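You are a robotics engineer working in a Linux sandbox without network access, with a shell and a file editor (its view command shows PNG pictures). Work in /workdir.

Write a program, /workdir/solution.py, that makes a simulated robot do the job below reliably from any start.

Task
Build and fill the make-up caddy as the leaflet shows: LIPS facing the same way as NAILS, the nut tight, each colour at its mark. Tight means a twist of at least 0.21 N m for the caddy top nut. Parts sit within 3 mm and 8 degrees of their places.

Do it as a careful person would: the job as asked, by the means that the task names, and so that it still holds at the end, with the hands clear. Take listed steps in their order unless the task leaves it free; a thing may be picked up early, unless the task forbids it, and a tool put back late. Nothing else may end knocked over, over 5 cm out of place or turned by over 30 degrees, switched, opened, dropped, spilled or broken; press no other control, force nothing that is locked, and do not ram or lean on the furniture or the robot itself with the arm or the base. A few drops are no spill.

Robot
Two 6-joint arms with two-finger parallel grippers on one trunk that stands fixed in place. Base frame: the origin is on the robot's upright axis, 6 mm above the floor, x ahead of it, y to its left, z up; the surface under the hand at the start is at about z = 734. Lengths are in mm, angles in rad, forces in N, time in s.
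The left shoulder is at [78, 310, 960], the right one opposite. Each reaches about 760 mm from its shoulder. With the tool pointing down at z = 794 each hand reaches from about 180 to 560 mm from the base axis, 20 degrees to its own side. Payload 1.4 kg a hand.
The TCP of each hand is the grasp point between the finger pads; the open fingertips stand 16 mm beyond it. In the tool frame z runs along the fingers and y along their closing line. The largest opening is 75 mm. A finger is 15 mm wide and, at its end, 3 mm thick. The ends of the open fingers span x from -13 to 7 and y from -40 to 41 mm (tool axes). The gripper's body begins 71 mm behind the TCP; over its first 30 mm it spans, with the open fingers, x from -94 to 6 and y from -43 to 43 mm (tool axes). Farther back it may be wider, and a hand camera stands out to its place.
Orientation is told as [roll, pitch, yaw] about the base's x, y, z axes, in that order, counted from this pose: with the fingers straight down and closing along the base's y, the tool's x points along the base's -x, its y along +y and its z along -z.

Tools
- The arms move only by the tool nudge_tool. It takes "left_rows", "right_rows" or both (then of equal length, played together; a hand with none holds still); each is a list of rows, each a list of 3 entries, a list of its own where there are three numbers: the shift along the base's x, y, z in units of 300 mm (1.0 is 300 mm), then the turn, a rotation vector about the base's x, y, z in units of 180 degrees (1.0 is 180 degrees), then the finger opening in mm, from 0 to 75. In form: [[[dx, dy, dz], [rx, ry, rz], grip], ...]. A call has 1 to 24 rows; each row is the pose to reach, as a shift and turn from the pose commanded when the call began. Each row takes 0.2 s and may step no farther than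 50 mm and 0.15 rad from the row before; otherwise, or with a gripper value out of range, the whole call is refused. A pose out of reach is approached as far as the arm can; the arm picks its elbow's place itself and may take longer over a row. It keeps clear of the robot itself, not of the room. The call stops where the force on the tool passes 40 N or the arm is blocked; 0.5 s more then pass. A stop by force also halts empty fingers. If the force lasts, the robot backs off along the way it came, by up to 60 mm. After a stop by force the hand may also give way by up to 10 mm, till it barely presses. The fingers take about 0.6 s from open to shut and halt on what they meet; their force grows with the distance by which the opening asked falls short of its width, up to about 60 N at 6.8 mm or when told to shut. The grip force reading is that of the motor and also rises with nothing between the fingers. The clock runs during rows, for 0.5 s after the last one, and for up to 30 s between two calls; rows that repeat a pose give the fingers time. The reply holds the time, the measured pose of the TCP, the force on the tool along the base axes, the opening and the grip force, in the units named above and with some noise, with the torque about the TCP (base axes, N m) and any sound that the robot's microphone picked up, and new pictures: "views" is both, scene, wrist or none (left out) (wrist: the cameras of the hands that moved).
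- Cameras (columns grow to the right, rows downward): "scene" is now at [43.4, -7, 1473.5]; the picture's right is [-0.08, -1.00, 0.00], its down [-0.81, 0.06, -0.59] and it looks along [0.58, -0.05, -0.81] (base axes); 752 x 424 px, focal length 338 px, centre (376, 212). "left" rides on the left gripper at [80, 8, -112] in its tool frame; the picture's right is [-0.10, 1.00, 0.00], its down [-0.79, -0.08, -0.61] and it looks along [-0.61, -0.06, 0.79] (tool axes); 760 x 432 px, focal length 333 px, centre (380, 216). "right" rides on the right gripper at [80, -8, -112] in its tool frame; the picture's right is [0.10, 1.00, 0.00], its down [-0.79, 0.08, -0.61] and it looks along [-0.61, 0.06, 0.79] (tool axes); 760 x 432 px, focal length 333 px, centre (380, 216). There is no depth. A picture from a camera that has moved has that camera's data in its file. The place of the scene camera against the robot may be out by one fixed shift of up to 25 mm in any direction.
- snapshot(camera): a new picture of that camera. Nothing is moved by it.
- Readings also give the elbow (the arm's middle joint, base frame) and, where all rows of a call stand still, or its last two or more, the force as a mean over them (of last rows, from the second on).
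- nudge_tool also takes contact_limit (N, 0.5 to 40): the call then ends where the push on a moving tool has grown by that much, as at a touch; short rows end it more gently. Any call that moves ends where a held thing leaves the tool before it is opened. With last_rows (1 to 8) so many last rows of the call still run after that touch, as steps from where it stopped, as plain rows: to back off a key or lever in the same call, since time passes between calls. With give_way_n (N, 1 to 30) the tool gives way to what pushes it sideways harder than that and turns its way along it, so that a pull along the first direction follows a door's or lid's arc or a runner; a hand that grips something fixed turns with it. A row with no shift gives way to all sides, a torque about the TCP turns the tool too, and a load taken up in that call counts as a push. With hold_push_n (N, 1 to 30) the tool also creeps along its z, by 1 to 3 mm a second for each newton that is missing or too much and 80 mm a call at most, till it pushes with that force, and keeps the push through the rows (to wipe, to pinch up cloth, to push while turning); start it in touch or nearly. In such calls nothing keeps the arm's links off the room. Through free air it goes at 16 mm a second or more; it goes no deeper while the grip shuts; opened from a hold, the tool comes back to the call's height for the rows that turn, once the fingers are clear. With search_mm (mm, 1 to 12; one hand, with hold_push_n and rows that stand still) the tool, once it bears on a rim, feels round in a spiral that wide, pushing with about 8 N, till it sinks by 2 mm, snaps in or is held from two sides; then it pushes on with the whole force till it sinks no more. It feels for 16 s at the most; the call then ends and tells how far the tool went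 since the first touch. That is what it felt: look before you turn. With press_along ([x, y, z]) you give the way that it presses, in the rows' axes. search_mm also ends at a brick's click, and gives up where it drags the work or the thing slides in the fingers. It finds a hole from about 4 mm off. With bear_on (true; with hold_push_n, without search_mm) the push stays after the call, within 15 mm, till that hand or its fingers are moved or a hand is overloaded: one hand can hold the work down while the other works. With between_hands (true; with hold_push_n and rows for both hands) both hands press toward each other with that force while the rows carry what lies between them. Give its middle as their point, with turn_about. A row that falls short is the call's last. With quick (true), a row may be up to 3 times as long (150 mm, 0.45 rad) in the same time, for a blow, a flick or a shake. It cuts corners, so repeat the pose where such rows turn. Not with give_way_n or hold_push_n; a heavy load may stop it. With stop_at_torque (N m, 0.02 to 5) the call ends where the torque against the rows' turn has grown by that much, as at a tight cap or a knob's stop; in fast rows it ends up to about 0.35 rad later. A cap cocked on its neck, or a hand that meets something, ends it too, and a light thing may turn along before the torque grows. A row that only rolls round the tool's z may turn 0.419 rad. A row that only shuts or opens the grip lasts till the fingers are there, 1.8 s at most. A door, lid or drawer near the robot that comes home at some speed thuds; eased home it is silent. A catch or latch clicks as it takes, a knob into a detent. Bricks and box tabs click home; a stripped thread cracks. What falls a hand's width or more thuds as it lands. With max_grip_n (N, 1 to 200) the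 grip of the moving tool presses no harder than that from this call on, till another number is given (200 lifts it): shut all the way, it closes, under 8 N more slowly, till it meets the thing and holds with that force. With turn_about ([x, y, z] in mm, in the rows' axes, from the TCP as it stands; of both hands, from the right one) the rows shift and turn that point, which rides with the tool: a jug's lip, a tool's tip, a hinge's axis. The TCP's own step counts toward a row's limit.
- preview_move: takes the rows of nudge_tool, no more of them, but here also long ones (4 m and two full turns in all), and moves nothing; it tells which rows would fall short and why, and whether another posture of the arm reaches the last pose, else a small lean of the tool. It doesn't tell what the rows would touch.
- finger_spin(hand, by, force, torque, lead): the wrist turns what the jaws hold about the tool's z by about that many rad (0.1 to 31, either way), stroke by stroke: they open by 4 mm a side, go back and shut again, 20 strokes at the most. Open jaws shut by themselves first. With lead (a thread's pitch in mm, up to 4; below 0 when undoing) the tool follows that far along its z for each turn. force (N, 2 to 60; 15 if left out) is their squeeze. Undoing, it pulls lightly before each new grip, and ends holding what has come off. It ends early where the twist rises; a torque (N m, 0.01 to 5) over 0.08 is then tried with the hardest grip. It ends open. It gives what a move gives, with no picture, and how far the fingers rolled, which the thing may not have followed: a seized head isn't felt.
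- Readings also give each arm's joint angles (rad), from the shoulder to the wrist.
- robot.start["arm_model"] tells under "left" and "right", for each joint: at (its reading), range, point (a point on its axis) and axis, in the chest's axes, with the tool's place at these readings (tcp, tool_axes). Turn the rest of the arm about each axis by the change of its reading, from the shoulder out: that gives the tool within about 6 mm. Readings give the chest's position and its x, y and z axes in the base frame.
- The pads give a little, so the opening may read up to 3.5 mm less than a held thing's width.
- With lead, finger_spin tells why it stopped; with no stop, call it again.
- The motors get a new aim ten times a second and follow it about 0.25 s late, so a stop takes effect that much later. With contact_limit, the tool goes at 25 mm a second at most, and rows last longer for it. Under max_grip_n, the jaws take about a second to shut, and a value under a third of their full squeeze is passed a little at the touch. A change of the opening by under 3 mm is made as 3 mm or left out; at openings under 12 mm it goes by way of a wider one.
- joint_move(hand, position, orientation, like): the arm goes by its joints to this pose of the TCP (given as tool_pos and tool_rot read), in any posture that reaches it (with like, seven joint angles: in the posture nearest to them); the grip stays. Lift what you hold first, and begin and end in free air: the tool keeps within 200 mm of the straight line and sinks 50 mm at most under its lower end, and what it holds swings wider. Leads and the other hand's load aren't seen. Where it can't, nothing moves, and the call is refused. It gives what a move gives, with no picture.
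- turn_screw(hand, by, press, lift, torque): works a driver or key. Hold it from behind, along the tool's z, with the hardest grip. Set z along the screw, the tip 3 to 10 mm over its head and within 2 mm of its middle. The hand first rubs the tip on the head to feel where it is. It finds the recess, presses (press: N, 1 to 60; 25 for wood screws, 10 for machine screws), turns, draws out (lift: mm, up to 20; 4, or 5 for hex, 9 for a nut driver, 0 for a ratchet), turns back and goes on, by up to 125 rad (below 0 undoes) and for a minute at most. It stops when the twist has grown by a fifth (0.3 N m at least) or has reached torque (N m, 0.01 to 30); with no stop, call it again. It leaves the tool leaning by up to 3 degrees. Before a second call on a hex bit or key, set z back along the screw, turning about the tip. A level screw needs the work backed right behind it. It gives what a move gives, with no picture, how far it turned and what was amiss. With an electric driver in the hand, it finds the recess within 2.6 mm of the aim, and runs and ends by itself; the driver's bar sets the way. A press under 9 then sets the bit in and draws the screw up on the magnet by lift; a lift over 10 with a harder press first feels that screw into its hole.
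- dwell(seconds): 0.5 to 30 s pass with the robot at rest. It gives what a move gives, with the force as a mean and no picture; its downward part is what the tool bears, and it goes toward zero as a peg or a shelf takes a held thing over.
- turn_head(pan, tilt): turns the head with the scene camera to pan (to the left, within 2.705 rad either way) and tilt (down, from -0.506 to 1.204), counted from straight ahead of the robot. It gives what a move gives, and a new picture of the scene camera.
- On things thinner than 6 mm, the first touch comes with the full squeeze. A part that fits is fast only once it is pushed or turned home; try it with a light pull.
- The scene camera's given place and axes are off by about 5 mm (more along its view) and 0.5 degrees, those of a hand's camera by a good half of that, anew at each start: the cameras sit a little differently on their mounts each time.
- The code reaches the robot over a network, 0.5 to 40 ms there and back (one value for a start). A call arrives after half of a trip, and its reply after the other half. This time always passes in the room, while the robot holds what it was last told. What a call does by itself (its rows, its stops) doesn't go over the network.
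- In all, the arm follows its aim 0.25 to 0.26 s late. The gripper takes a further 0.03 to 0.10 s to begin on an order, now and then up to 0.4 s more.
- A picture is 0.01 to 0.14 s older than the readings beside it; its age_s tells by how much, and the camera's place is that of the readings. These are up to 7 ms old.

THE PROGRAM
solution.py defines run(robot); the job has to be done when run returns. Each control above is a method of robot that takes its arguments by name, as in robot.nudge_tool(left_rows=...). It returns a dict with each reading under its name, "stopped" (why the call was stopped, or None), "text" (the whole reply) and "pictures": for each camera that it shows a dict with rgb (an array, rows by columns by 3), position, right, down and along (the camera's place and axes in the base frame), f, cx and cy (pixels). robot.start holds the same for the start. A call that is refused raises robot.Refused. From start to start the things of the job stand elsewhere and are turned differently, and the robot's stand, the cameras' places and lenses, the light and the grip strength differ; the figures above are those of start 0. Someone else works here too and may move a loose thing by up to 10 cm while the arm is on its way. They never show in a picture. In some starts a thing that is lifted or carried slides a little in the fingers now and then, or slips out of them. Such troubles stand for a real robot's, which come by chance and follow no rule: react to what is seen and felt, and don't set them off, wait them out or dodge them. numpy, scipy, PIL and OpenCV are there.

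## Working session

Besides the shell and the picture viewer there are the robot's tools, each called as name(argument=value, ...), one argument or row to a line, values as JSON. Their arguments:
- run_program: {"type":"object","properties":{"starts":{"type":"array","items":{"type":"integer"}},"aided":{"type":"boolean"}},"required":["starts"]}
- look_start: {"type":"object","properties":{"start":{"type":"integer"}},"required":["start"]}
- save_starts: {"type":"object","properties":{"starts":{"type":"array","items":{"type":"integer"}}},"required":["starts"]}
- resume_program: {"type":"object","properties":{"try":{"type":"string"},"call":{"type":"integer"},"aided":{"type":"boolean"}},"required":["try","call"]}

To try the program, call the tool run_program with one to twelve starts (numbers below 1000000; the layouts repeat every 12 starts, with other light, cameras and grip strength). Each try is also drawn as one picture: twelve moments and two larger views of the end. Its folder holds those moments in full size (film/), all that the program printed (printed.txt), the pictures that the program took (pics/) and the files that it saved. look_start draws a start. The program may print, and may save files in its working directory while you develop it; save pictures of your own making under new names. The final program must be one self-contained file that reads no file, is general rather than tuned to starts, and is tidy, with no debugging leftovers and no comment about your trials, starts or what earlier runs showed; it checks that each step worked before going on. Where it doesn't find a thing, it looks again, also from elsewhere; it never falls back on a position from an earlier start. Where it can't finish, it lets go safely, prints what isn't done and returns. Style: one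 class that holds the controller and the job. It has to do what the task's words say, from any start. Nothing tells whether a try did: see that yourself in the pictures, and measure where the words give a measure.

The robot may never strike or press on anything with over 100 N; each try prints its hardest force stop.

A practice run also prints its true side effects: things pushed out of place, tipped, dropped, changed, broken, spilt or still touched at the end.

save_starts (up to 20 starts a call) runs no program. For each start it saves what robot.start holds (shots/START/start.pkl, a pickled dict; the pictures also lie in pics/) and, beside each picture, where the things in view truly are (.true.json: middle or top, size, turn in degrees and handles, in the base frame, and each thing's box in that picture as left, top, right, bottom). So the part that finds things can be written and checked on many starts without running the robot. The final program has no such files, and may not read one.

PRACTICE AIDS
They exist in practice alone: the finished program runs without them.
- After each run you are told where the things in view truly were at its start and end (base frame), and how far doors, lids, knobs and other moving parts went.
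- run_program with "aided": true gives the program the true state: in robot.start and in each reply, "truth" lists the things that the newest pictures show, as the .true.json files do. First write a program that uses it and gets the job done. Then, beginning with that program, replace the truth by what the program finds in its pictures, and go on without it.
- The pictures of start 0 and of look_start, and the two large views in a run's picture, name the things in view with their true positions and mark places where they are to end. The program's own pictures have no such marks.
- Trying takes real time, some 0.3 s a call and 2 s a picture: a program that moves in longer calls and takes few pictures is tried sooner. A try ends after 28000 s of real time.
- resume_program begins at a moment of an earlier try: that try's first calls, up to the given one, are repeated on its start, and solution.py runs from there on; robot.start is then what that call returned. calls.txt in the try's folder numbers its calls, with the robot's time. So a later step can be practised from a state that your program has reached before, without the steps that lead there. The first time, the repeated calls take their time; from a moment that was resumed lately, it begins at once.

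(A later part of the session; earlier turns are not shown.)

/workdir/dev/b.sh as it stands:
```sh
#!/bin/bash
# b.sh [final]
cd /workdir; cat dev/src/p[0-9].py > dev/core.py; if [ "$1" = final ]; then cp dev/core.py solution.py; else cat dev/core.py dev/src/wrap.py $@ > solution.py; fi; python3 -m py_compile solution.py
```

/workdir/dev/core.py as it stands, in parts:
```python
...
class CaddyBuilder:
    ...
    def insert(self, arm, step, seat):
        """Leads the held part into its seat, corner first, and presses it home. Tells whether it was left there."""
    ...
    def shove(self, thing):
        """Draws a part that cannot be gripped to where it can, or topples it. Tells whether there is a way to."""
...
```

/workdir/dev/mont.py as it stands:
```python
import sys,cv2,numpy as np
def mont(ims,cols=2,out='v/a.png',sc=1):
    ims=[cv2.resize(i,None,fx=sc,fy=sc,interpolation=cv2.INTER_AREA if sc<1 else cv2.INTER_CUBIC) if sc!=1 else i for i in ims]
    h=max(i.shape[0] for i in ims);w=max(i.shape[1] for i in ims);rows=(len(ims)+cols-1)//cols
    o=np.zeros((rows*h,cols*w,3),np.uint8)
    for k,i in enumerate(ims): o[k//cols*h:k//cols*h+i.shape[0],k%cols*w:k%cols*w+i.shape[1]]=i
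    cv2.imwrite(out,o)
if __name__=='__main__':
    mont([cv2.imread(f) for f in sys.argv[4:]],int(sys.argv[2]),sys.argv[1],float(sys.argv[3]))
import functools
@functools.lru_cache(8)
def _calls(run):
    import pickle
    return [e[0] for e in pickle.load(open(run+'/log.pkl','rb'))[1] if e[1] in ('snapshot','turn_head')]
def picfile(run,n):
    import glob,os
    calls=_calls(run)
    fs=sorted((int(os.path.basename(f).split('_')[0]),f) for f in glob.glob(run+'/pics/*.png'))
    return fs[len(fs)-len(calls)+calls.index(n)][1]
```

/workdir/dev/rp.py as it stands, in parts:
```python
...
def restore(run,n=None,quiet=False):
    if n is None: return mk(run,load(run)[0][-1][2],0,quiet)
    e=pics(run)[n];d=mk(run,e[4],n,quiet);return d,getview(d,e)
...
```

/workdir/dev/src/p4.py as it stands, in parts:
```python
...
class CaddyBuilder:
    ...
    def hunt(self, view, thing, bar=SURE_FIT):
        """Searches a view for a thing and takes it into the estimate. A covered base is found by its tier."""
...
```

run_program(
  starts=[98,104],
  aided=true,
)

```text
start 98: the program ran to its end; ended at 681 s after 355 calls; force stops 0; side effects: none; picture: runs/034_start98/film.png
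truly, at the start (base frame, mm): caddy base middle [492.0, 21.0, 793.0], turned -158.0 degrees; caddy divider middle [388.0, 367.0, 780.0], turned -84.0 degrees; caddy divider middle [423.0, 370.0, 780.0], turned -84.0 degrees; caddy divider middle [458.0, 374.0, 780.0], turned -84.0 degrees; caddy divider middle [493.0, 378.0, 780.0], turned -84.0 degrees; teal nail varnish middle [634.0, -260.0, 774.0], turned -76.0 degrees; yellow nail varnish middle [624.0, -161.0, 774.0], turned -96.0 degrees; blue nail varnish middle [688.0, -305.0, 774.0], turned -69.0 degrees; green nail varnish middle [678.0, -205.0, 774.0], turned -89.0 degrees; caddy top tier middle [580.0, 343.0, 758.0], turned -99.0 degrees; beige square lipstick middle [557.0, -242.0, 774.0], turned -84.0 degrees; pink square lipstick middle [503.0, -313.0, 774.0], turned -84.0 degrees; orange square lipstick middle [550.0, -178.0, 774.0], turned -84.0 degrees; red square lipstick middle [497.0, -248.0, 774.0], turned -84.0 degrees; purple square lipstick middle [563.0, -307.0, 774.0], turned -84.0 degrees; brown square lipstick middle [490.0, -184.0, 774.0], turned -84.0 degrees
truly, at the end (base frame, mm): caddy base middle [326.0, 23.0, 793.0], turned -158.0 degrees; caddy divider middle [279.0, 5.0, 783.0], turned -158.0 degrees; caddy divider middle [372.0, 42.0, 783.0], turned 22.0 degrees; caddy divider middle [345.0, -23.0, 783.0], turned -68.0 degrees; caddy divider middle [344.0, 114.0, 756.0], turned 119.0 degrees; teal nail varnish middle [634.0, -260.0, 774.0], turned -76.0 degrees; yellow nail varnish middle [624.0, -161.0, 774.0], turned -96.0 degrees; blue nail varnish middle [688.0, -305.0, 774.0], turned -69.0 degrees; green nail varnish middle [678.0, -205.0, 774.0], turned -89.0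 degrees; caddy top tier middle [580.0, 343.0, 758.0], turned -99.0 degrees; beige square lipstick middle [557.0, -242.0, 774.0], turned -84.0 degrees; pink square lipstick middle [503.0, -313.0, 774.0], turned -84.0 degrees; orange square lipstick middle [550.0, -178.0, 774.0], turned -84.0 degrees; red square lipstick middle [497.0, -248.0, 774.0], turned -84.0 degrees; purple square lipstick middle [563.0, -307.0, 774.0], turned -84.0 degrees; brown square lipstick middle [490.0, -184.0, 774.0], turned -84.0 degrees
Traceback (most recent call last):
  File "solution.py", line 2391, in run
    try: d.run()
         ~~~~~^^
  File "solution.py", line 2321, in run
    self.complete(step)
    ~~~~~~~~~~~~~^^^^^^
  File "solution.py", line 2466, in _complete
    try: CaddyBuilder.complete(s, st)
         ~~~~~~~~~~~~~~~~~~~~~^^^^^^^
  File "solution.py", line 2306, in complete
    step.done = self.attempt(step, count % 4 == 3)
                ~~~~~~~~~~~~^^^^^^^^^^^^^^^^^^^^^^
  File "solution.py", line 2426, in _attempt
    try: return CaddyBuilder.attempt(s, st, last)
                ~~~~~~~~~~~~~~~~~~~~^^^^^^^^^^^^^
  File "solution.py", line 2291, in attempt
    self.dislodge(thing)
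    ~~~~~~~~~~~~~^^^^^^^
  File "solution.py", line 2399, in f
    before and before(s, *a, **k); r = getattr(CaddyBuilder, name)(s, *a, **k); after and after(s, r, *a, **k); return r
                                       ~~~~~~~~~~~~~~~~~~~~~~~~~~~^^^^^^^^^^^^
  File "solution.py", line 2248, in dislodge
    moved = self.shove(thing) or self.support(thing, centre[None])[0] == BASE_TOP and self.turn_base(QUARTER)
            ~~~~~~~~~~^^^^^^^
  File "solution.py", line 2225, in shove
    toppling = abs(unit(way) @ pose[:3, Y]) > 0.85 and thing in self.dividers and has_fallen(pose)
                   ~~~~~~~~~~^~~~~~~~~~~~~
ValueError: matmul: Input operand 1 has a mismatch in its core dimension 0, with gufunc signature (n?,k),(k,m?)->(n?,m?) (size 3 is different from 2)

start 104: the program ran to its end; ended at 208 s after 107 calls; force stops 0; side effects: mc divider0 is still touched; picture: runs/034_start104/film.png
truly, at the start (base frame, mm): caddy base middle [484.0, -96.0, 797.0], turned 124.0 degrees; caddy divider middle [442.0, 240.0, 783.0], turned -88.0 degrees; caddy divider middle [477.0, 241.0, 783.0], turned -88.0 degrees; caddy divider middle [512.0, 243.0, 783.0], turned -88.0 degrees; caddy divider middle [547.0, 244.0, 783.0], turned -88.0 degrees; teal nail varnish middle [605.0, -402.0, 778.0], turned -83.0 degrees; yellow nail varnish middle [607.0, -302.0, 778.0], turned -103.0 degrees; blue nail varnish middle [654.0, -453.0, 778.0], turned -76.0 degrees; green nail varnish middle [656.0, -353.0, 778.0], turned -96.0 degrees; caddy top tier middle [692.0, 198.0, 762.0], turned -179.0 degrees; beige square lipstick middle [531.0, -376.0, 778.0], turned -91.0 degrees; pink square lipstick middle [469.0, -439.0, 778.0], turned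 -91.0 degrees; orange square lipstick middle [532.0, -311.0, 778.0], turned -91.0 degrees; red square lipstick middle [471.0, -374.0, 778.0], turned -91.0 degrees; purple square lipstick middle [529.0, -441.0, 778.0], turned -91.0 degrees; brown square lipstick middle [472.0, -309.0, 778.0], turned -91.0 degrees
truly, at the end (base frame, mm): caddy base middle [294.0, -3.0, 797.0], turned 124.0 degrees; caddy divider middle [183.0, 217.0, 760.0], turned -89.0 degrees; caddy divider middle [477.0, 241.0, 783.0], turned -88.0 degrees; caddy divider middle [512.0, 243.0, 783.0], turned -88.0 degrees; caddy divider middle [547.0, 244.0, 783.0], turned -88.0 degrees; teal nail varnish middle [605.0, -402.0, 778.0], turned -83.0 degrees; yellow nail varnish middle [607.0, -302.0, 778.0], turned -103.0 degrees; blue nail varnish middle [654.0, -453.0, 778.0], turned -76.0 degrees; green nail varnish middle [656.0, -353.0, 778.0], turned -96.0 degrees; caddy top tier middle [692.0, 198.0, 761.0], turned -179.0 degrees; beige square lipstick middle [531.0, -376.0, 778.0], turned -91.0 degrees; pink square lipstick middle [469.0, -439.0, 778.0], turned -91.0 degrees; orange square lipstick middle [532.0, -311.0, 778.0], turned -91.0 degrees; red square lipstick middle [471.0, -374.0, 778.0], turned -91.0 degrees; purple square lipstick middle [529.0, -441.0, 778.0], turned -91.0 degrees; brown square lipstick middle [472.0, -309.0, 778.0], turned -91.0 degrees
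Traceback (most recent call last):
  File "solution.py", line 2391, in run
    try: d.run()
         ~~~~~^^
  File "solution.py", line 2321, in run
    self.complete(step)
    ~~~~~~~~~~~~~^^^^^^
  File "solution.py", line 2466, in _complete
    try: CaddyBuilder.complete(s, st)
         ~~~~~~~~~~~~~~~~~~~~~^^^^^^^
  File "solution.py", line 2306, in complete
    step.done = self.attempt(step, count % 4 == 3)
                ~~~~~~~~~~~~^^^^^^^^^^^^^^^^^^^^^^
  File "solution.py", line 2426, in _attempt
    try: return CaddyBuilder.attempt(s, st, last)
                ~~~~~~~~~~~~~~~~~~~~^^^^^^^^^^^^^
  File "solution.py", line 2291, in attempt
    self.dislodge(thing)
    ~~~~~~~~~~~~~^^^^^^^
  File "solution.py", line 2399, in f
    before and before(s, *a, **k); r = getattr(CaddyBuilder, name)(s, *a, **k); after and after(s, r, *a, **k); return r
                                       ~~~~~~~~~~~~~~~~~~~~~~~~~~~^^^^^^^^^^^^
  File "solution.py", line 2248, in dislodge
    moved = self.shove(thing) or self.support(thing, centre[None])[0] == BASE_TOP and self.turn_base(QUARTER)
            ~~~~~~~~~~^^^^^^^
  File "solution.py", line 2225, in shove
    toppling = abs(unit(way) @ pose[:3, Y]) > 0.85 and thing in self.dividers and has_fallen(pose)
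                   ~~~~~~~~~~^~~~~~~~~~~~~
ValueError: matmul: Input operand 1 has a mismatch in its core dimension 0, with gufunc signature (n?,k),(k,m?)->(n?,m?) (size 3 is different from 2)
```

```bash
cd /workdir; sed -i 's/abs(unit(way) @ pose\[:3, Y\])/abs(unit(way) @ pose[:2, Y])/' dev/src/p9.py; cat > dev/h.sh <<'E'
#!/bin/bash
# h.sh run [from to]: harness digest
W=130 /workdir/dev/w.sh $1 ${2:-70} ${3:-9999} '^!!|DROP|TAKE|TOOK|SETDOWN|SETBACK|GAVEUP|hunt.*True|SITS|DRAG|DISL|HANDED|MEETING' | grep -v "'heard'\|slipped out" | sed -E 's/(TOOK [A-Za-z]+) .*/\1/; s/(HANDED [A-Za-z]+ \[[^]]*\]).*/\1/; s/(MEETING [0-9.inf]+).*(True|False).*/\1 \2/; s/(SITS .*(True|False)) .*/\1/; s/divider/dv/; s/([0-9])\.[0-9]?([] ]|$)/\1\2/g; s/(tilt [0-9]+) tilt ([0-9]+) .*/\1 g\2/; s/ yaw / y/; s/ tilt / t/' | awk '{printf "%s%s", (/DROP/?"\n":" "), $0}'; echo
E
chmod +x dev/h.sh; dev/h.sh 034_start98; dev/h.sh 034_start104; dev/w.sh 034_start104 60 107 | head -20
```

```text
 [78] TAKE dv left [404 364 734] y-83 t0 g0 [88] TOOK True
[90] DROP dv 9 19 [99] hunt dv True 0.94 [417 285 734] y-98 t0 [101] TAKE dv left [416 285 734] y-98 t0 g5 [109] TOOK True [135] SITS dv True [135] TAKE dv left [440 368 735] y-83 t0 g10 [143] TOOK True
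[145] DROP dv 6 19 [153] hunt dv True 0.96 [426 340 748] y-35 t77 [155] TAKE dv left [425 341 748] y-35 t77 g114 [170] TOOK True [172] MEETING 5 True [192] HANDED True [75.1, 5] [243] SITS dv True [243] TAKE dv left [476 373 735] y-84 t3 g10 [252] TOOK True
[254] DROP dv 19 20 [268] hunt dv True 0.98 [334 -59 752] y-14 t90 [270] TAKE dv left [334 -59 753] y-14 t91 g98 [284] TOOK True [286] MEETING 1 True [305] HANDED True [75.1, 5] [329] SITS dv True [329] TAKE dv left [509 375 735] y-84 t0 g30 [340] TOOK True
[345] DROP dv 5 6 [353] hunt dv True 0.95 [324 90 752] y119 t90 [355] DISLODGE dv [324 90 751] y119 t89 [355] SETBACK dv matmul: Input operand 1 has a mismatch in its core dimension 0, with gufunc signature (n?,k),(k,m?)->(n?,m?)
 [78] TAKE dv left [449 241 740] y-87 t0 g20 [86] TOOK True
[91] DROP dv 2 3 [107] hunt dv True 0.79 [169 190 787] y-92 t127 [107] DISLODGE dv [169 190 787] y-92 t127 [107] SETBACK dv matmul: Input operand 1 has a mismatch in its core dimension 0, with gufunc signature (n?,k),(k,m?)->(n?,m?)
[60] TOOK True 11.8 [0.7 0.9 1.5 -0.1 1.3 -0.2]
[61] WORK True ('[11.2 0.9 1.1] [-1. -0.8 0.9]', array([0. , 0. , 2.5]), np.float64(0.0)) F [3.5, -0.9, -5.5]
[62] WORK True ('[11.1 2.9 0.6] [-0.7 -0.3 0.9]', array([-2.4, -0. , 2.5]), np.float64(-0.08)) F [8.0, -0.5, -1.6]
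[63] WORK True ('[4.2 -0.4 -0.2] [-0.7 0. -0.5]', array([-4.7, -0.5, 2.5]), np.float64(-0.16)) F [6.7, 0.6, 0.6]
[64] WORK True ('[-0.2 -3. -0.7] [-0.5 -0. -1.9]', array([-5.5, -0.3, 2.5]), np.float64(-0.12)) F [6.0, -0.5, -1.3]
[65] WORK True ('[0.1 -3.8 -1.1] [-0.4 0.1 -1.7]', array([-5.4, 0.4, 2.5]), np.float64(0.04)) F [6.2, -0.9, 0.0]
[66] WORK True ('[-3.9 -4.9 -0.9] [-0.3 0.2 -2.]', array([-5.4, 1.3, 2.5]), np.float64(0.2)) F [4.2, -3.0, -0.6]
[67] WORK True ('[-2.5 -3.1 -1.3] [-0.1 0.4 -1.3]', array([-4.6, 2.3, 2.5]), np.float64(0.37)) F [2.3, -3.3, 1.6]
[68] WORK True ('[1.7 -0.6 -1.5] [0.2 0.2 -0.3]', array([-4. , 3. , 2.5]), np.float64(0.49)) F [4.0, -3.9, -0.1]
[69] WORK True ('[3.2 1.7 -1.2] [0.2 0.2 0.6]', array([-4.3, 3. , 2.5]), np.float64(0.51)) F [3.5, -3.1, 0.7]
[70] WORK True ('[4.1 2.5 -1.7] [0.2 0.3 1.]', array([-4.9, 2.7, 2.5]), np.float64(0.46)) F [4.6, -2.1, -1.1]
[71] WORK True ('[1.7 1.3 -1.7] [0. 0.3 0.2]', array([-5.7, 2.1, 2.5]), np.float64(0.37)) F [5.1, -1.1, 0.0]
[72] WORK True ('[-0.3 2.6 -2.1] [0.2 0.5 0.1]', array([-6. , 1.8, 2.5]), np.float64(0.35)) F [4.5, -0.5, 0.5]
[73] WORK True ('[-1.7 2.4 -2.] [0.2 0.5 -0.2]', array([-5.8, 1.3, 2.5]), np.float64(0.35)) F [2.7, 1.2, 0.7]
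[78] TURN 0 [300.3 -0.9 734.5] yaw 123.9 tilt 0.1
[78] TAKE divider left [449.3 241.3 740.] yaw -87.4 tilt 0.0 tilt 20 [-0.2 -0. 66.6]
[86] TOOK True 5.1 [0.2 0.7 1.6 1. 1.9 1.8]
[88] WATCH [70.3 -257. 23.3] [-0.3 -0.4 148.6] inhand [-1.1 -0. 0.8 0.2 0. -0.] 5.1
[88] HOVER divider [-1 -1]
[91] WATCH [4.4 -4.5 125.7] [-0.5 -0.7 0.6] inhand [-0.7 -0.1 -0.8 0.2 -0.3 0.2] 5.1
```

```bash
cd /workdir; dev/b.sh dev/x5.py; cat > /tmp/a.py <<'E'
import sys,time;sys.path.insert(0,'/workdir/dev')
from rp import *
for run,k in (('034_start98',3),('034_start104',0)):
    d=restore(run); t=d.dividers[k]; d.drag=lambda arm,tool,t,m: print('drag',arm.name,m[:2,3]); t0=time.time()
    print(d.shove(t),time.time()-t0)
E
python3 /tmp/a.py
```

```text
drag left [ 0. 80.]
True 9.260319948196411
drag left [69.3 40. ]
True 7.809612512588501
```

run_program(
  starts=[98,60,61,63,64,65],
  aided=true,
)

```text
start 98: the program ran to its end; ended at 1993 s after 919 calls; force stops 0; side effects: none; picture: runs/035_start98/film.png
truly, at the start (base frame, mm): caddy base middle [492.0, 21.0, 793.0], turned -158.0 degrees; caddy divider middle [388.0, 367.0, 780.0], turned -84.0 degrees; caddy divider middle [423.0, 370.0, 780.0], turned -84.0 degrees; caddy divider middle [458.0, 374.0, 780.0], turned -84.0 degrees; caddy divider middle [493.0, 378.0, 780.0], turned -84.0 degrees; teal nail varnish middle [634.0, -260.0, 774.0], turned -76.0 degrees; yellow nail varnish middle [624.0, -161.0, 774.0], turned -96.0 degrees; blue nail varnish middle [688.0, -305.0, 774.0], turned -69.0 degrees; green nail varnish middle [678.0, -205.0, 774.0], turned -89.0 degrees; caddy top tier middle [580.0, 343.0, 758.0], turned -99.0 degrees; beige square lipstick middle [557.0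, -242.0, 774.0], turned -84.0 degrees; pink square lipstick middle [503.0, -313.0, 774.0], turned -84.0 degrees; orange square lipstick middle [550.0, -178.0, 774.0], turned -84.0 degrees; red square lipstick middle [497.0, -248.0, 774.0], turned -84.0 degrees; purple square lipstick middle [563.0, -307.0, 774.0], turned -84.0 degrees; brown square lipstick middle [490.0, -184.0, 774.0], turned -84.0 degrees
truly, at the end (base frame, mm): caddy base middle [323.0, 19.0, 793.0], turned -67.0 degrees; caddy divider middle [343.0, -27.0, 783.0], turned -67.0 degrees; caddy divider middle [277.0, -1.0, 783.0], turned -157.0 degrees; caddy divider middle [303.0, 64.0, 783.0], turned 112.0 degrees; caddy divider middle [369.0, 38.0, 783.0], turned 23.0 degrees; teal nail varnish middle [634.0, -260.0, 774.0], turned -76.0 degrees; yellow nail varnish middle [624.0, -161.0, 774.0], turned -96.0 degrees; blue nail varnish middle [688.0, -305.0, 774.0], turned -69.0 degrees; green nail varnish middle [419.0, -36.0, 773.0], turned -67.0 degrees; caddy top tier middle [323.0, 19.0, 834.0], turned -66.0 degrees; beige square lipstick middle [557.0, -242.0, 774.0], turned -84.0 degrees; pink square lipstick middle [503.0, -313.0, 774.0], turned -84.0 degrees; orange square lipstick middle [550.0, -178.0, 774.0], turned -84.0 degrees; red square lipstick middle [497.0, -248.0, 774.0], turned -84.0 degrees; purple square lipstick middle [563.0, -307.0, 774.0], turned -84.0 degrees; brown square lipstick middle [490.0, -184.0, 774.0], turned -84.0 degrees
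The caddy is built and filled.

start 60: the program ran to its end; ended at 1804 s after 884 calls; force stops 0; side effects: none; picture: runs/035_start60/film.png
truly, at the start (base frame, mm): caddy base middle [544.0, -30.0, 803.0], turned -16.0 degrees; caddy divider middle [478.0, 287.0, 789.0], turned -93.0 degrees; caddy divider middle [513.0, 286.0, 789.0], turned -93.0 degrees; caddy divider middle [548.0, 284.0, 789.0], turned -93.0 degrees; caddy divider middle [583.0, 283.0, 789.0], turned -93.0 degrees; teal nail varnish middle [584.0, -369.0, 784.0], turned -83.0 degrees; yellow nail varnish middle [586.0, -269.0, 784.0], turned -103.0 degrees; blue nail varnish middle [633.0, -420.0, 784.0], turned -76.0 degrees; green nail varnish middle [635.0, -320.0, 784.0], turned -96.0 degrees; caddy top tier middle [720.0, 246.0, 768.0], turned 9.0 degrees; beige square lipstick middle [510.0, -342.0, 784.0], turned -91.0 degrees; pink square lipstick middle [448.0, -406.0, 784.0], turned -91.0 degrees; orange square lipstick middle [511.0, -277.0, 784.0], turned -91.0 degrees; red square lipstick middle [450.0, -341.0, 784.0], turned -91.0 degrees; purple square lipstick middle [508.0, -407.0, 784.0], turned -91.0 degrees; brown square lipstick middle [451.0, -276.0, 784.0], turned -91.0 degrees
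truly, at the end (base frame, mm): caddy base middle [331.0, 15.0, 803.0], turned -121.0 degrees; caddy divider middle [305.0, -28.0, 792.0], turned -121.0 degrees; caddy divider middle [357.0, 58.0, 792.0], turned 59.0 degrees; caddy divider middle [629.0, 138.0, 760.0], turned 157.0 degrees; caddy divider middle [288.0, 40.0, 792.0], turned 149.0 degrees; teal nail varnish middle [584.0, -369.0, 784.0], turned -83.0 degrees; yellow nail varnish middle [586.0, -269.0, 784.0], turned -103.0 degrees; blue nail varnish middle [633.0, -420.0, 784.0], turned -76.0 degrees; green nail varnish middle [353.0, -81.0, 787.0], turned -121.0 degrees; caddy top tier middle [436.0, -39.0, 767.0], turned -125.0 degrees; beige square lipstick middle [510.0, -342.0, 784.0], turned -91.0 degrees; pink square lipstick middle [448.0, -406.0, 784.0], turned -91.0 degrees; orange square lipstick middle [511.0, -277.0, 784.0], turned -91.0 degrees; red square lipstick middle [450.0, -341.0, 784.0], turned -91.0 degrees; purple square lipstick middle [508.0, -407.0, 784.0], turned -91.0 degrees; brown square lipstick middle [451.0, -276.0, 784.0], turned -91.0 degrees
GAVE UP divider: a place is out of reach
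GAVE UP tier: the tier was not found again
Stopped: tier: the tier was not found again. Not done: nut, brown lipstick, purple lipstick, red lipstick, orange lipstick, pink lipstick, beige lipstick.

start 61: the program ran to its end; ended at 1282 s after 628 calls; force stops 0; side effects: none; picture: runs/035_start61/film.png
truly, at the start (base frame, mm): caddy base middle [490.0, -249.0, 811.0], turned -79.0 degrees; caddy divider middle [450.0, 95.0, 797.0], turned -101.0 degrees; caddy divider middle [484.0, 88.0, 797.0], turned -101.0 degrees; caddy divider middle [519.0, 81.0, 797.0], turned -101.0 degrees; caddy divider middle [553.0, 75.0, 797.0], turned -101.0 degrees; teal nail varnish middle [446.0, -558.0, 792.0], turned -100.0 degrees; yellow nail varnish middle [478.0, -463.0, 792.0], turned -120.0 degrees; blue nail varnish middle [478.0, -621.0, 792.0], turned -93.0 degrees; green nail varnish middle [510.0, -527.0, 792.0], turned -113.0 degrees; caddy top tier middle [667.0, 134.0, 775.0], turned 110.0 degrees; beige square lipstick middle [383.0, -511.0, 792.0], turned -108.0 degrees; pink square lipstick middle [306.0, -553.0, 792.0], turned -108.0 degrees; orange square lipstick middle [404.0, -449.0, 792.0], turned -108.0 degrees; red square lipstick middle [326.0, -492.0, 792.0], turned -108.0 degrees; purple square lipstick middle [363.0, -572.0, 792.0], turned -108.0 degrees; brown square lipstick middle [347.0, -430.0, 792.0], turned -108.0 degrees
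truly, at the end (base frame, mm): caddy base middle [343.0, -200.0, 811.0], turned -4.0 degrees; caddy divider middle [393.0, -203.0, 800.0], turned -4.0 degrees; caddy divider middle [293.0, -197.0, 800.0], turned 176.0 degrees; caddy divider middle [346.0, -151.0, 800.0], turned 86.0 degrees; caddy divider middle [340.0, -250.0, 800.0], turned -94.0 degrees; teal nail varnish middle [446.0, -558.0, 792.0], turned -100.0 degrees; yellow nail varnish middle [478.0, -463.0, 792.0], turned -120.0 degrees; blue nail varnish middle [478.0, -621.0, 792.0], turned -93.0 degrees; green nail varnish middle [417.0, -137.0, 795.0], turned -93.0 degrees; caddy top tier middle [343.0, -200.0, 852.0], turned -4.0 degrees; beige square lipstick middle [383.0, -511.0, 792.0], turned -108.0 degrees; pink square lipstick middle [306.0, -553.0, 792.0], turned -108.0 degrees; orange square lipstick middle [404.0, -449.0, 792.0], turned -108.0 degrees; red square lipstick middle [326.0, -492.0, 792.0], turned -108.0 degrees; purple square lipstick middle [363.0, -572.0, 792.0], turned -108.0 degrees; brown square lipstick middle [347.0, -430.0, 792.0], turned -108.0 degrees
The caddy is built and filled.

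start 63: the program ran to its end; ended at 2495 s after 1091 calls; force stops 0; side effects: none; picture: runs/035_start63/film.png
truly, at the start (base frame, mm): caddy base middle [494.0, -63.0, 808.0], turned -97.0 degrees; caddy divider middle [550.0, 276.0, 794.0], turned -93.0 degrees; caddy divider middle [585.0, 275.0, 794.0], turned -93.0 degrees; teal nail varnish middle [555.0, -355.0, 789.0], turned -82.0 degrees; yellow nail varnish middle [555.0, -255.0, 789.0], turned -102.0 degrees; blue nail varnish middle [605.0, -405.0, 789.0], turned -75.0 degrees; green nail varnish middle [605.0, -305.0, 789.0], turned -95.0 degrees; caddy top tier middle [683.0, 308.0, 773.0], turned -43.0 degrees; beige square lipstick middle [480.0, -329.0, 789.0], turned -90.0 degrees; pink square lipstick middle [420.0, -394.0, 789.0], turned -90.0 degrees; orange square lipstick middle [480.0, -264.0, 789.0], turned -90.0 degrees; red square lipstick middle [420.0, -329.0, 789.0], turned -90.0 degrees; purple square lipstick middle [480.0, -394.0, 789.0], turned -90.0 degrees; brown square lipstick middle [420.0, -264.0, 789.0], turned -90.0 degrees; caddy top nut middle [525.0, 177.0, 765.0], turned -93.0 degrees; small washing tub middle [480.0, -573.0, 791.0], turned -97.0 degrees
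truly, at the end (base frame, mm): caddy base middle [341.0, 19.0, 808.0], turned -71.0 degrees; caddy divider middle [358.0, -27.0, 797.0], turned -71.0 degrees; caddy divider middle [324.0, 66.0, 797.0], turned 109.0 degrees; caddy divider middle [387.0, 38.0, 797.0], turned 19.0 degrees; caddy divider middle [294.0, 2.0, 797.0], turned -161.0 degrees; teal nail varnish middle [555.0, -355.0, 789.0], turned -82.0 degrees; yellow nail varnish middle [555.0, -255.0, 789.0], turned -102.0 degrees; blue nail varnish middle [605.0, -405.0, 789.0], turned -75.0 degrees; green nail varnish middle [429.0, -24.0, 792.0], turned 19.0 degrees; caddy top tier middle [341.0, 19.0, 849.0], turned -69.0 degrees; beige square lipstick middle [480.0, -329.0, 789.0], turned -90.0 degrees; pink square lipstick middle [420.0, -394.0, 789.0], turned -90.0 degrees; orange square lipstick middle [480.0, -264.0, 789.0], turned -90.0 degrees; red square lipstick middle [420.0, -329.0, 789.0], turned -90.0 degrees; purple square lipstick middle [480.0, -394.0, 789.0], turned -90.0 degrees; brown square lipstick middle [420.0, -264.0, 789.0], turned -90.0 degrees
The caddy is built and filled.

start 64: the program ran to its end; ended at 3393 s after 1293 calls; force stops 0; side effects: none; picture: runs/035_start64/film.png
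truly, at the start (base frame, mm): caddy base middle [505.0, -37.0, 808.0], turned -107.0 degrees; caddy divider middle [407.0, 276.0, 794.0], turned -83.0 degrees; caddy divider middle [441.0, 280.0, 794.0], turned -83.0 degrees; caddy divider middle [476.0, 284.0, 794.0], turned -83.0 degrees; caddy divider middle [511.0, 288.0, 794.0], turned -83.0 degrees; teal nail varnish middle [632.0, -347.0, 788.0], turned -77.0 degrees; yellow nail varnish middle [623.0, -248.0, 788.0], turned -97.0 degrees; blue nail varnish middle [686.0, -392.0, 788.0], turned -70.0 degrees; green nail varnish middle [677.0, -293.0, 788.0], turned -90.0 degrees; caddy top tier middle [622.0, 367.0, 772.0], turned 28.0 degrees; beige square lipstick middle [555.0, -329.0, 788.0], turned -85.0 degrees; pink square lipstick middle [501.0, -399.0, 788.0], turned -85.0 degrees; orange square lipstick middle [549.0, -264.0, 788.0], turned -85.0 degrees; red square lipstick middle [495.0, -334.0, 788.0], turned -85.0 degrees; purple square lipstick middle [561.0, -394.0, 788.0], turned -85.0 degrees; brown square lipstick middle [489.0, -270.0, 788.0], turned -85.0 degrees
truly, at the end (base frame, mm): caddy base middle [331.0, -14.0, 808.0], turned -61.0 degrees; caddy divider middle [357.0, -57.0, 797.0], turned -61.0 degrees; caddy divider middle [306.0, 30.0, 797.0], turned 119.0 degrees; caddy divider middle [375.0, 10.0, 797.0], turned 29.0 degrees; caddy divider middle [197.0, -90.0, 771.0], turned 31.0 degrees; teal nail varnish middle [632.0, -347.0, 788.0], turned -77.0 degrees; yellow nail varnish middle [623.0, -248.0, 788.0], turned -97.0 degrees; blue nail varnish middle [686.0, -392.0, 788.0], turned -70.0 degrees; green nail varnish middle [424.0, -42.0, 791.0], turned -62.0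 degrees; caddy top tier middle [331.0, -14.0, 848.0], turned -59.0 degrees; beige square lipstick middle [555.0, -329.0, 788.0], turned -85.0 degrees; pink square lipstick middle [501.0, -399.0, 788.0], turned -85.0 degrees; orange square lipstick middle [549.0, -264.0, 788.0], turned -85.0 degrees; red square lipstick middle [495.0, -334.0, 788.0], turned -85.0 degrees; purple square lipstick middle [561.0, -394.0, 788.0], turned -85.0 degrees; brown square lipstick middle [489.0, -270.0, 788.0], turned -85.0 degrees
GAVE UP divider: the divider was not found again
The caddy is built and filled.

start 65: the program ran to its end; ended at 1713 s after 720 calls; force stops 0; side effects: none; picture: runs/035_start65/film.png
truly, at the start (base frame, mm): caddy base middle [476.0, 43.0, 812.0], turned 135.0 degrees; caddy divider middle [434.0, 359.0, 798.0], turned -88.0 degrees; caddy divider middle [469.0, 360.0, 798.0], turned -88.0 degrees; caddy divider middle [504.0, 362.0, 798.0], turned -88.0 degrees; caddy divider middle [539.0, 363.0, 798.0], turned -88.0 degrees; teal nail varnish middle [608.0, -267.0, 793.0], turned -79.0 degrees; yellow nail varnish middle [603.0, -167.0, 793.0], turned -99.0 degrees; blue nail varnish middle [660.0, -315.0, 793.0], turned -72.0 degrees; green nail varnish middle [655.0, -215.0, 793.0], turned -92.0 degrees; caddy top tier middle [628.0, 403.0, 777.0], turned 57.0 degrees; beige square lipstick middle [532.0, -246.0, 793.0], turned -87.0 degrees; pink square lipstick middle [475.0, -314.0, 793.0], turned -87.0 degrees; orange square lipstick middle [528.0, -181.0, 793.0], turned -87.0 degrees; red square lipstick middle [472.0, -249.0, 793.0], turned -87.0 degrees; purple square lipstick middle [535.0, -311.0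, 793.0], turned -87.0 degrees; brown square lipstick middle [469.0, -184.0, 793.0], turned -87.0 degrees
truly, at the end (base frame, mm): caddy base middle [352.0, 35.0, 812.0], turned 43.0 degrees; caddy divider middle [390.0, 67.0, 801.0], turned 43.0 degrees; caddy divider middle [315.0, 0.0, 802.0], turned -137.0 degrees; caddy divider middle [217.0, 173.0, 753.0], turned -4.0 degrees; caddy divider middle [387.0, -2.0, 801.0], turned -48.0 degrees; teal nail varnish middle [608.0, -267.0, 793.0], turned -79.0 degrees; yellow nail varnish middle [603.0, -167.0, 793.0], turned -99.0 degrees; blue nail varnish middle [660.0, -315.0, 793.0], turned -72.0 degrees; green nail varnish middle [358.0, 132.0, 796.0], turned -48.0 degrees; caddy top tier middle [352.0, 34.0, 853.0], turned 44.0 degrees; beige square lipstick middle [532.0, -246.0, 793.0], turned -87.0 degrees; pink square lipstick middle [475.0, -314.0, 793.0], turned -87.0 degrees; orange square lipstick middle [528.0, -181.0, 793.0], turned -87.0 degrees; red square lipstick middle [472.0, -249.0, 793.0], turned -87.0 degrees; purple square lipstick middle [535.0, -311.0, 793.0], turned -87.0 degrees; brown square lipstick middle [469.0, -184.0, 793.0], turned -87.0 degrees
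GAVE UP divider: it cannot be taken where it seems to be
The caddy is built and filled.
```

```bash
cd /workdir; for s in 98 60; do echo "=== $s"; dev/h.sh 035_start$s | cut -c1-1500; done
```

```text
=== 98
 [76] TAKE dv left [404 365 736] y-83 t0 g0 [85] TOOK True
[87] DROP dv 9 19 [96] hunt dv True 0 [410 302 740] y-121 t63 [96] hunt nut True 0 [384 118 761] y17 t87 [98] DISLODGE dv [409 302 741] y-121 t62 [98] DRAG dv [409 302 741] y-121 t62 [17 -30] 30 [109] hunt dv True 0 [400 287 742] y-102 t65 [113] TAKE dv left [399 287 741] y-103 t63 g114 [119] hunt nut True 0.76 [369 140 745] y27 t88 [127] TOOK True [129] MEETING 0 False [145] HANDED False [75.1, 5] [145] SETDOWN dv [159] hunt dv True 1 [358 -207 729] y119 t0 [159] hunt nut True 0.87 [460 267 735] y-6 t0 [161] TAKE dv right [358 -207 729] y119 t0 g15 [169] TOOK True [171] SETDOWN dv [183] hunt dv True 0.96 [357 -211 729] y-120 t0 [187] TAKE base right [337 19 729] y-157 t0 g50 [195] TOOK True [209] TAKE dv right [357 -211 729] y-120 t0 g30 [218] TOOK True [241] SITS dv True [241] TAKE dv left [436 370 735] y-83 t0 g25 [252] TOOK True
[254] DROP dv 7 20 [262] hunt dv True 0.96 [394 255 737] y-84 t62 [264] TAKE dv left [393 255 738] y-86 t63 g86 [284] TOOK False [284] TAKE dv left [393 255 738] y-86 t63 g86 [287] hunt dv True 0.91 [410 223 738] y-78 t68 [287] hunt dv True 0.84 [525 271 770] y-118 t87 [287] TOOK False [290] hunt dv True 0.96 [471 357 737] y-77 t0 [290] hunt nut True 0.69 [504 340 748] y0 t89 [292] TAKE dv left [472 357 735] y-77 t0 g25 [300] TOOK True [305] hunt nut True 0.74 [415 240 760] y-170 t179 [319] SITS dv True [319] TAKE dv left [408 224 739] y-78 t68 g98 [340] TOOK False [340] TAKE dv left [408 224 739] y-78 t68 g102 [343] hunt nut True 0.94 [486 229 731] y2 t0 [343] TOOK False [346]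 hunt dv True 0 [496 379 770] y49 t88 [348] hunt dv True 0.98 [409 241 771] y-115 t89 [350] DISLODGE dv [411 244 771] y-109 t89 [350] DRAG dv [411 244 771] y-109 t89 [0 35] 30 [361] hunt dv True 0.99 [409 241 770] y-145 t88 [363] DISLODGE dv [409 241 770] y-155 t89 [363] DRAG dv [409 241 770] y-155 t89 [0 35] 30 [374] hunt dv True 0.98 [407 240 770] y-135 t89 [376] DISLODGE dv [406 240 771] y-149 t89 [376] DRAG dv [406 240 771] y-149 t89 [0 35] 30 [391] hunt dv True 0 [497 341 746] y-72 t96 [395] hunt dv True 0.89 [504 342 738] y-70 t5 [397] hunt dv True 0.99 [406 245 779] y45 t91 [401] TAKE dv left [506 345 735] y-71 t5 g10 [409] TOOK True
[411] DROP dv 17 18 [420] hunt dv True 0.91 [398 70 750] y13 t86 [422] TAKE dv right [398 70 750] y13 t86 g110 [443] TOOK False [443] TAKE dv right [398 70 750] y13 t86 g110 [461] TOOK True [463] MEETING 0 True [482] HANDED True [5.0, 75] [504] SITS dv True [504] DISLODGE dv [406 239 771] y3 t90 [504] DRAG dv [406 239 771] y3 t90 [0 35] 30 [513] hunt dv True 1 [405 241 774] y42 t90 [517] DISLODGE dv [406 240 771] y-145 t89 [517] DRAG dv [406 240 771] y-145 t89 [0 35] 30 [526] hunt dv True 0.99 [405 241 774] y42 t90 [530] DISLODGE dv [406 240 771] y-40 t90 [530] DRAG dv [406 240 771] y-40 t90 [0 35] 30 [547] hunt dv True 0.84 [431 265 768] y17 t113 [574] hunt dv True 0.74 [544 741 798] y100 t141 [574] DISLODGE dv [544 741 798] y100 t141 [574] SETBACK dv it cannot be taken where it seems to be ['dislodge'] [583] hunt dv True 0.77 [418 204 733] y-73 t70 [585] TAKE dv left [418 211 739] y-69 t68 g102 [601] TOOK True [603] MEETING 0 False [620] HANDED False [75.1, 5] [620] SETDOWN dv
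[621] DROP dv 16 17 [630] hunt dv True 0.99 [364 -204 732] y122 t89 [632] TAKE dv right [364 -205 734] y122 t90 g102 [647] TOOK True [649] MEETING 0 True [667] HANDED True [5.0, 75] [688] SITS dv True [688] TAKE green varnish right [691 -206 734] y0 t0 g40 [699] TOOK True
[711] DROP green varnish 20 48 [719] SITS green varnish True [719] TAKE tier left [600 327 746] y-90 t0 g15 [728] TOOK True
[743] DROP tier 44 48 [751] SITS tier True [751] TAKE nut left [489 221 732] y9 t0 g0 [761] TOOK True
[766] DROP nut 2 7 [775] hunt nut True 0.88 [354 11 855] y162 t90 [785] TAKE nut left [354 10 855] y159 t91 g90 [793] TOOK True [795] SETDOWN nut [807] hunt nut True 0.96 [468 129 728] y17 t0 [809] TAKE nut left [468 129 727] y13 t0 g0 [820] TOOK False [820] TAKE nut left [468 128 727] y9 t0 g0 [830] TOOK True !! 910 nudge_tool {'stopped': 'stopped in row 8 (left hand): the torque grew by the amount asked; the commanded pose is now the me [918] SITS nut True
=== 60
 [70] TOOK True [87] TAKE base right [335 14 741] y-15 t0 g50 [95] TOOK True [106] TAKE dv left [481 284 745] y-92 t0 g10 [118] TOOK True
[120] DROP dv 6 11 [128] hunt dv True 0.88 [451 160 759] y166 t93 [130] TAKE dv left [450 161 760] y166 t93 g102 [146] TOOK True [148] MEETING 0 True [167] HANDED True [75.1, 5] [190] SITS dv True [190] TAKE dv left [516 282 746] y-92 t0 g25 [200] TOOK True
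[202] DROP dv 3 22 !! 207 nudge_tool {'stopped': 'stopped in row 3 (left hand): the held thing left the tool; the commanded pose is now the measured  [214] hunt dv True 0.97 [455 268 763] y-141 t103 [216] TAKE dv left [455 268 763] y-140 t103 g102 [231] TOOK True [233] MEETING 0 True [251] HANDED True [75.1, 5] [271] SITS dv True [271] TAKE dv left [552 280 746] y-92 t0 g10 [280] TOOK True
[283] DROP dv 8 18 [291] hunt dv True 0.85 [650 173 747] y159 t78 [293] DISLODGE dv [646 173 752] y159 t79 [293] DRAG dv [646 173 752] y159 t79 [-35 0] 30 [304] hunt dv True 0.96 [623 179 745] y159 t78 [306] TAKE dv left [617 178 753] y159 t80 g86 [319] SETBACK dv a place is out of reach ['pass_in', 'take', 'take', 'straddle', 'bear_down', '_work', 'work', 'commands_for' [319] TAKE dv left [617 178 751] y159 t79 g66 [332] SETBACK dv a place is out of reach ['pass_in', 'take', 'take', 'straddle', 'bear_down', '_work', 'work', 'commands_for' [332] TAKE dv left [617 178 751] y159 t79 g86 [347] SETBACK dv a place is out of reach ['pass_in', 'take', 'take', 'straddle', 'bear_down', '_work', 'work', 'commands_for' [347] TAKE dv left [617 178 751] y159 t79 g66 [361] SETBACK dv a place is out of reach ['pass_in', 'take', 'take', 'straddle', 'bear_down', '_work', 'work', 'commands_for' [361] TAKE dv left [617 178 751] y159 t79 g86 [374] SETBACK dv a place is out of reach ['pass_in', 'take', 'take', 'straddle', 'bear_down', '_work', 'work', 'commands_for' [374] TAKE dv left [617 177 751] y159 t79 g66 [382] TOOK False [382] TAKE dv left [627 174 753] y158 t79 g86 [395] SETBACK dv a place is out of reach ['pass_in', 'take', 'take', 'straddle', 'bear_down', '_work', 'work', 'commands_for' [395] GAVEUP dv [395] TAKE dv left [586 278 746] y-92 t0 g15 [406] TOOK True
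[408] DROP dv 4 20 [416] hunt dv True 0.96 [605 308 761] y-97 t88 [418] TAKE dv left [604 308 762] y-96 t88 g74 [436] TOOK True [438] MEETING 0 False [454] HANDED False [75.1, 5] [454] SETDOWN dv [468] hunt dv True 0.95 [511 -132 741] y0 t0 [470] TAKE base left [335 10 740] y-60 t0 g20 [480] TOOK True [492] TAKE dv right [511 -132 741] y-0 t0 g10 [501] TOOK True [525] SITS dv True [525] TAKE green varnish right [638 -324 746] y-5 t0 g25 [535] TOOK True
[547] DROP green varnish 13 48 [571] SITS green varnish True [571] TAKE tier left [724 242 758] y9 t0 g55 [582] TOOK True
[589] DROP tier 4 10 [643] SETBACK tier the tier was not found again ['locate'] [691] SETBACK tier the tier was not found again ['locate'] [739] SETBACK tier the tier was not found again ['locate'] [787] SETBACK tier the tier was not found again ['locate'] [835] SETBACK tier the tier was not found again ['locate'] [883] SETBACK tier the tier was not found again ['locate'] [883] GAVEUP tier
```

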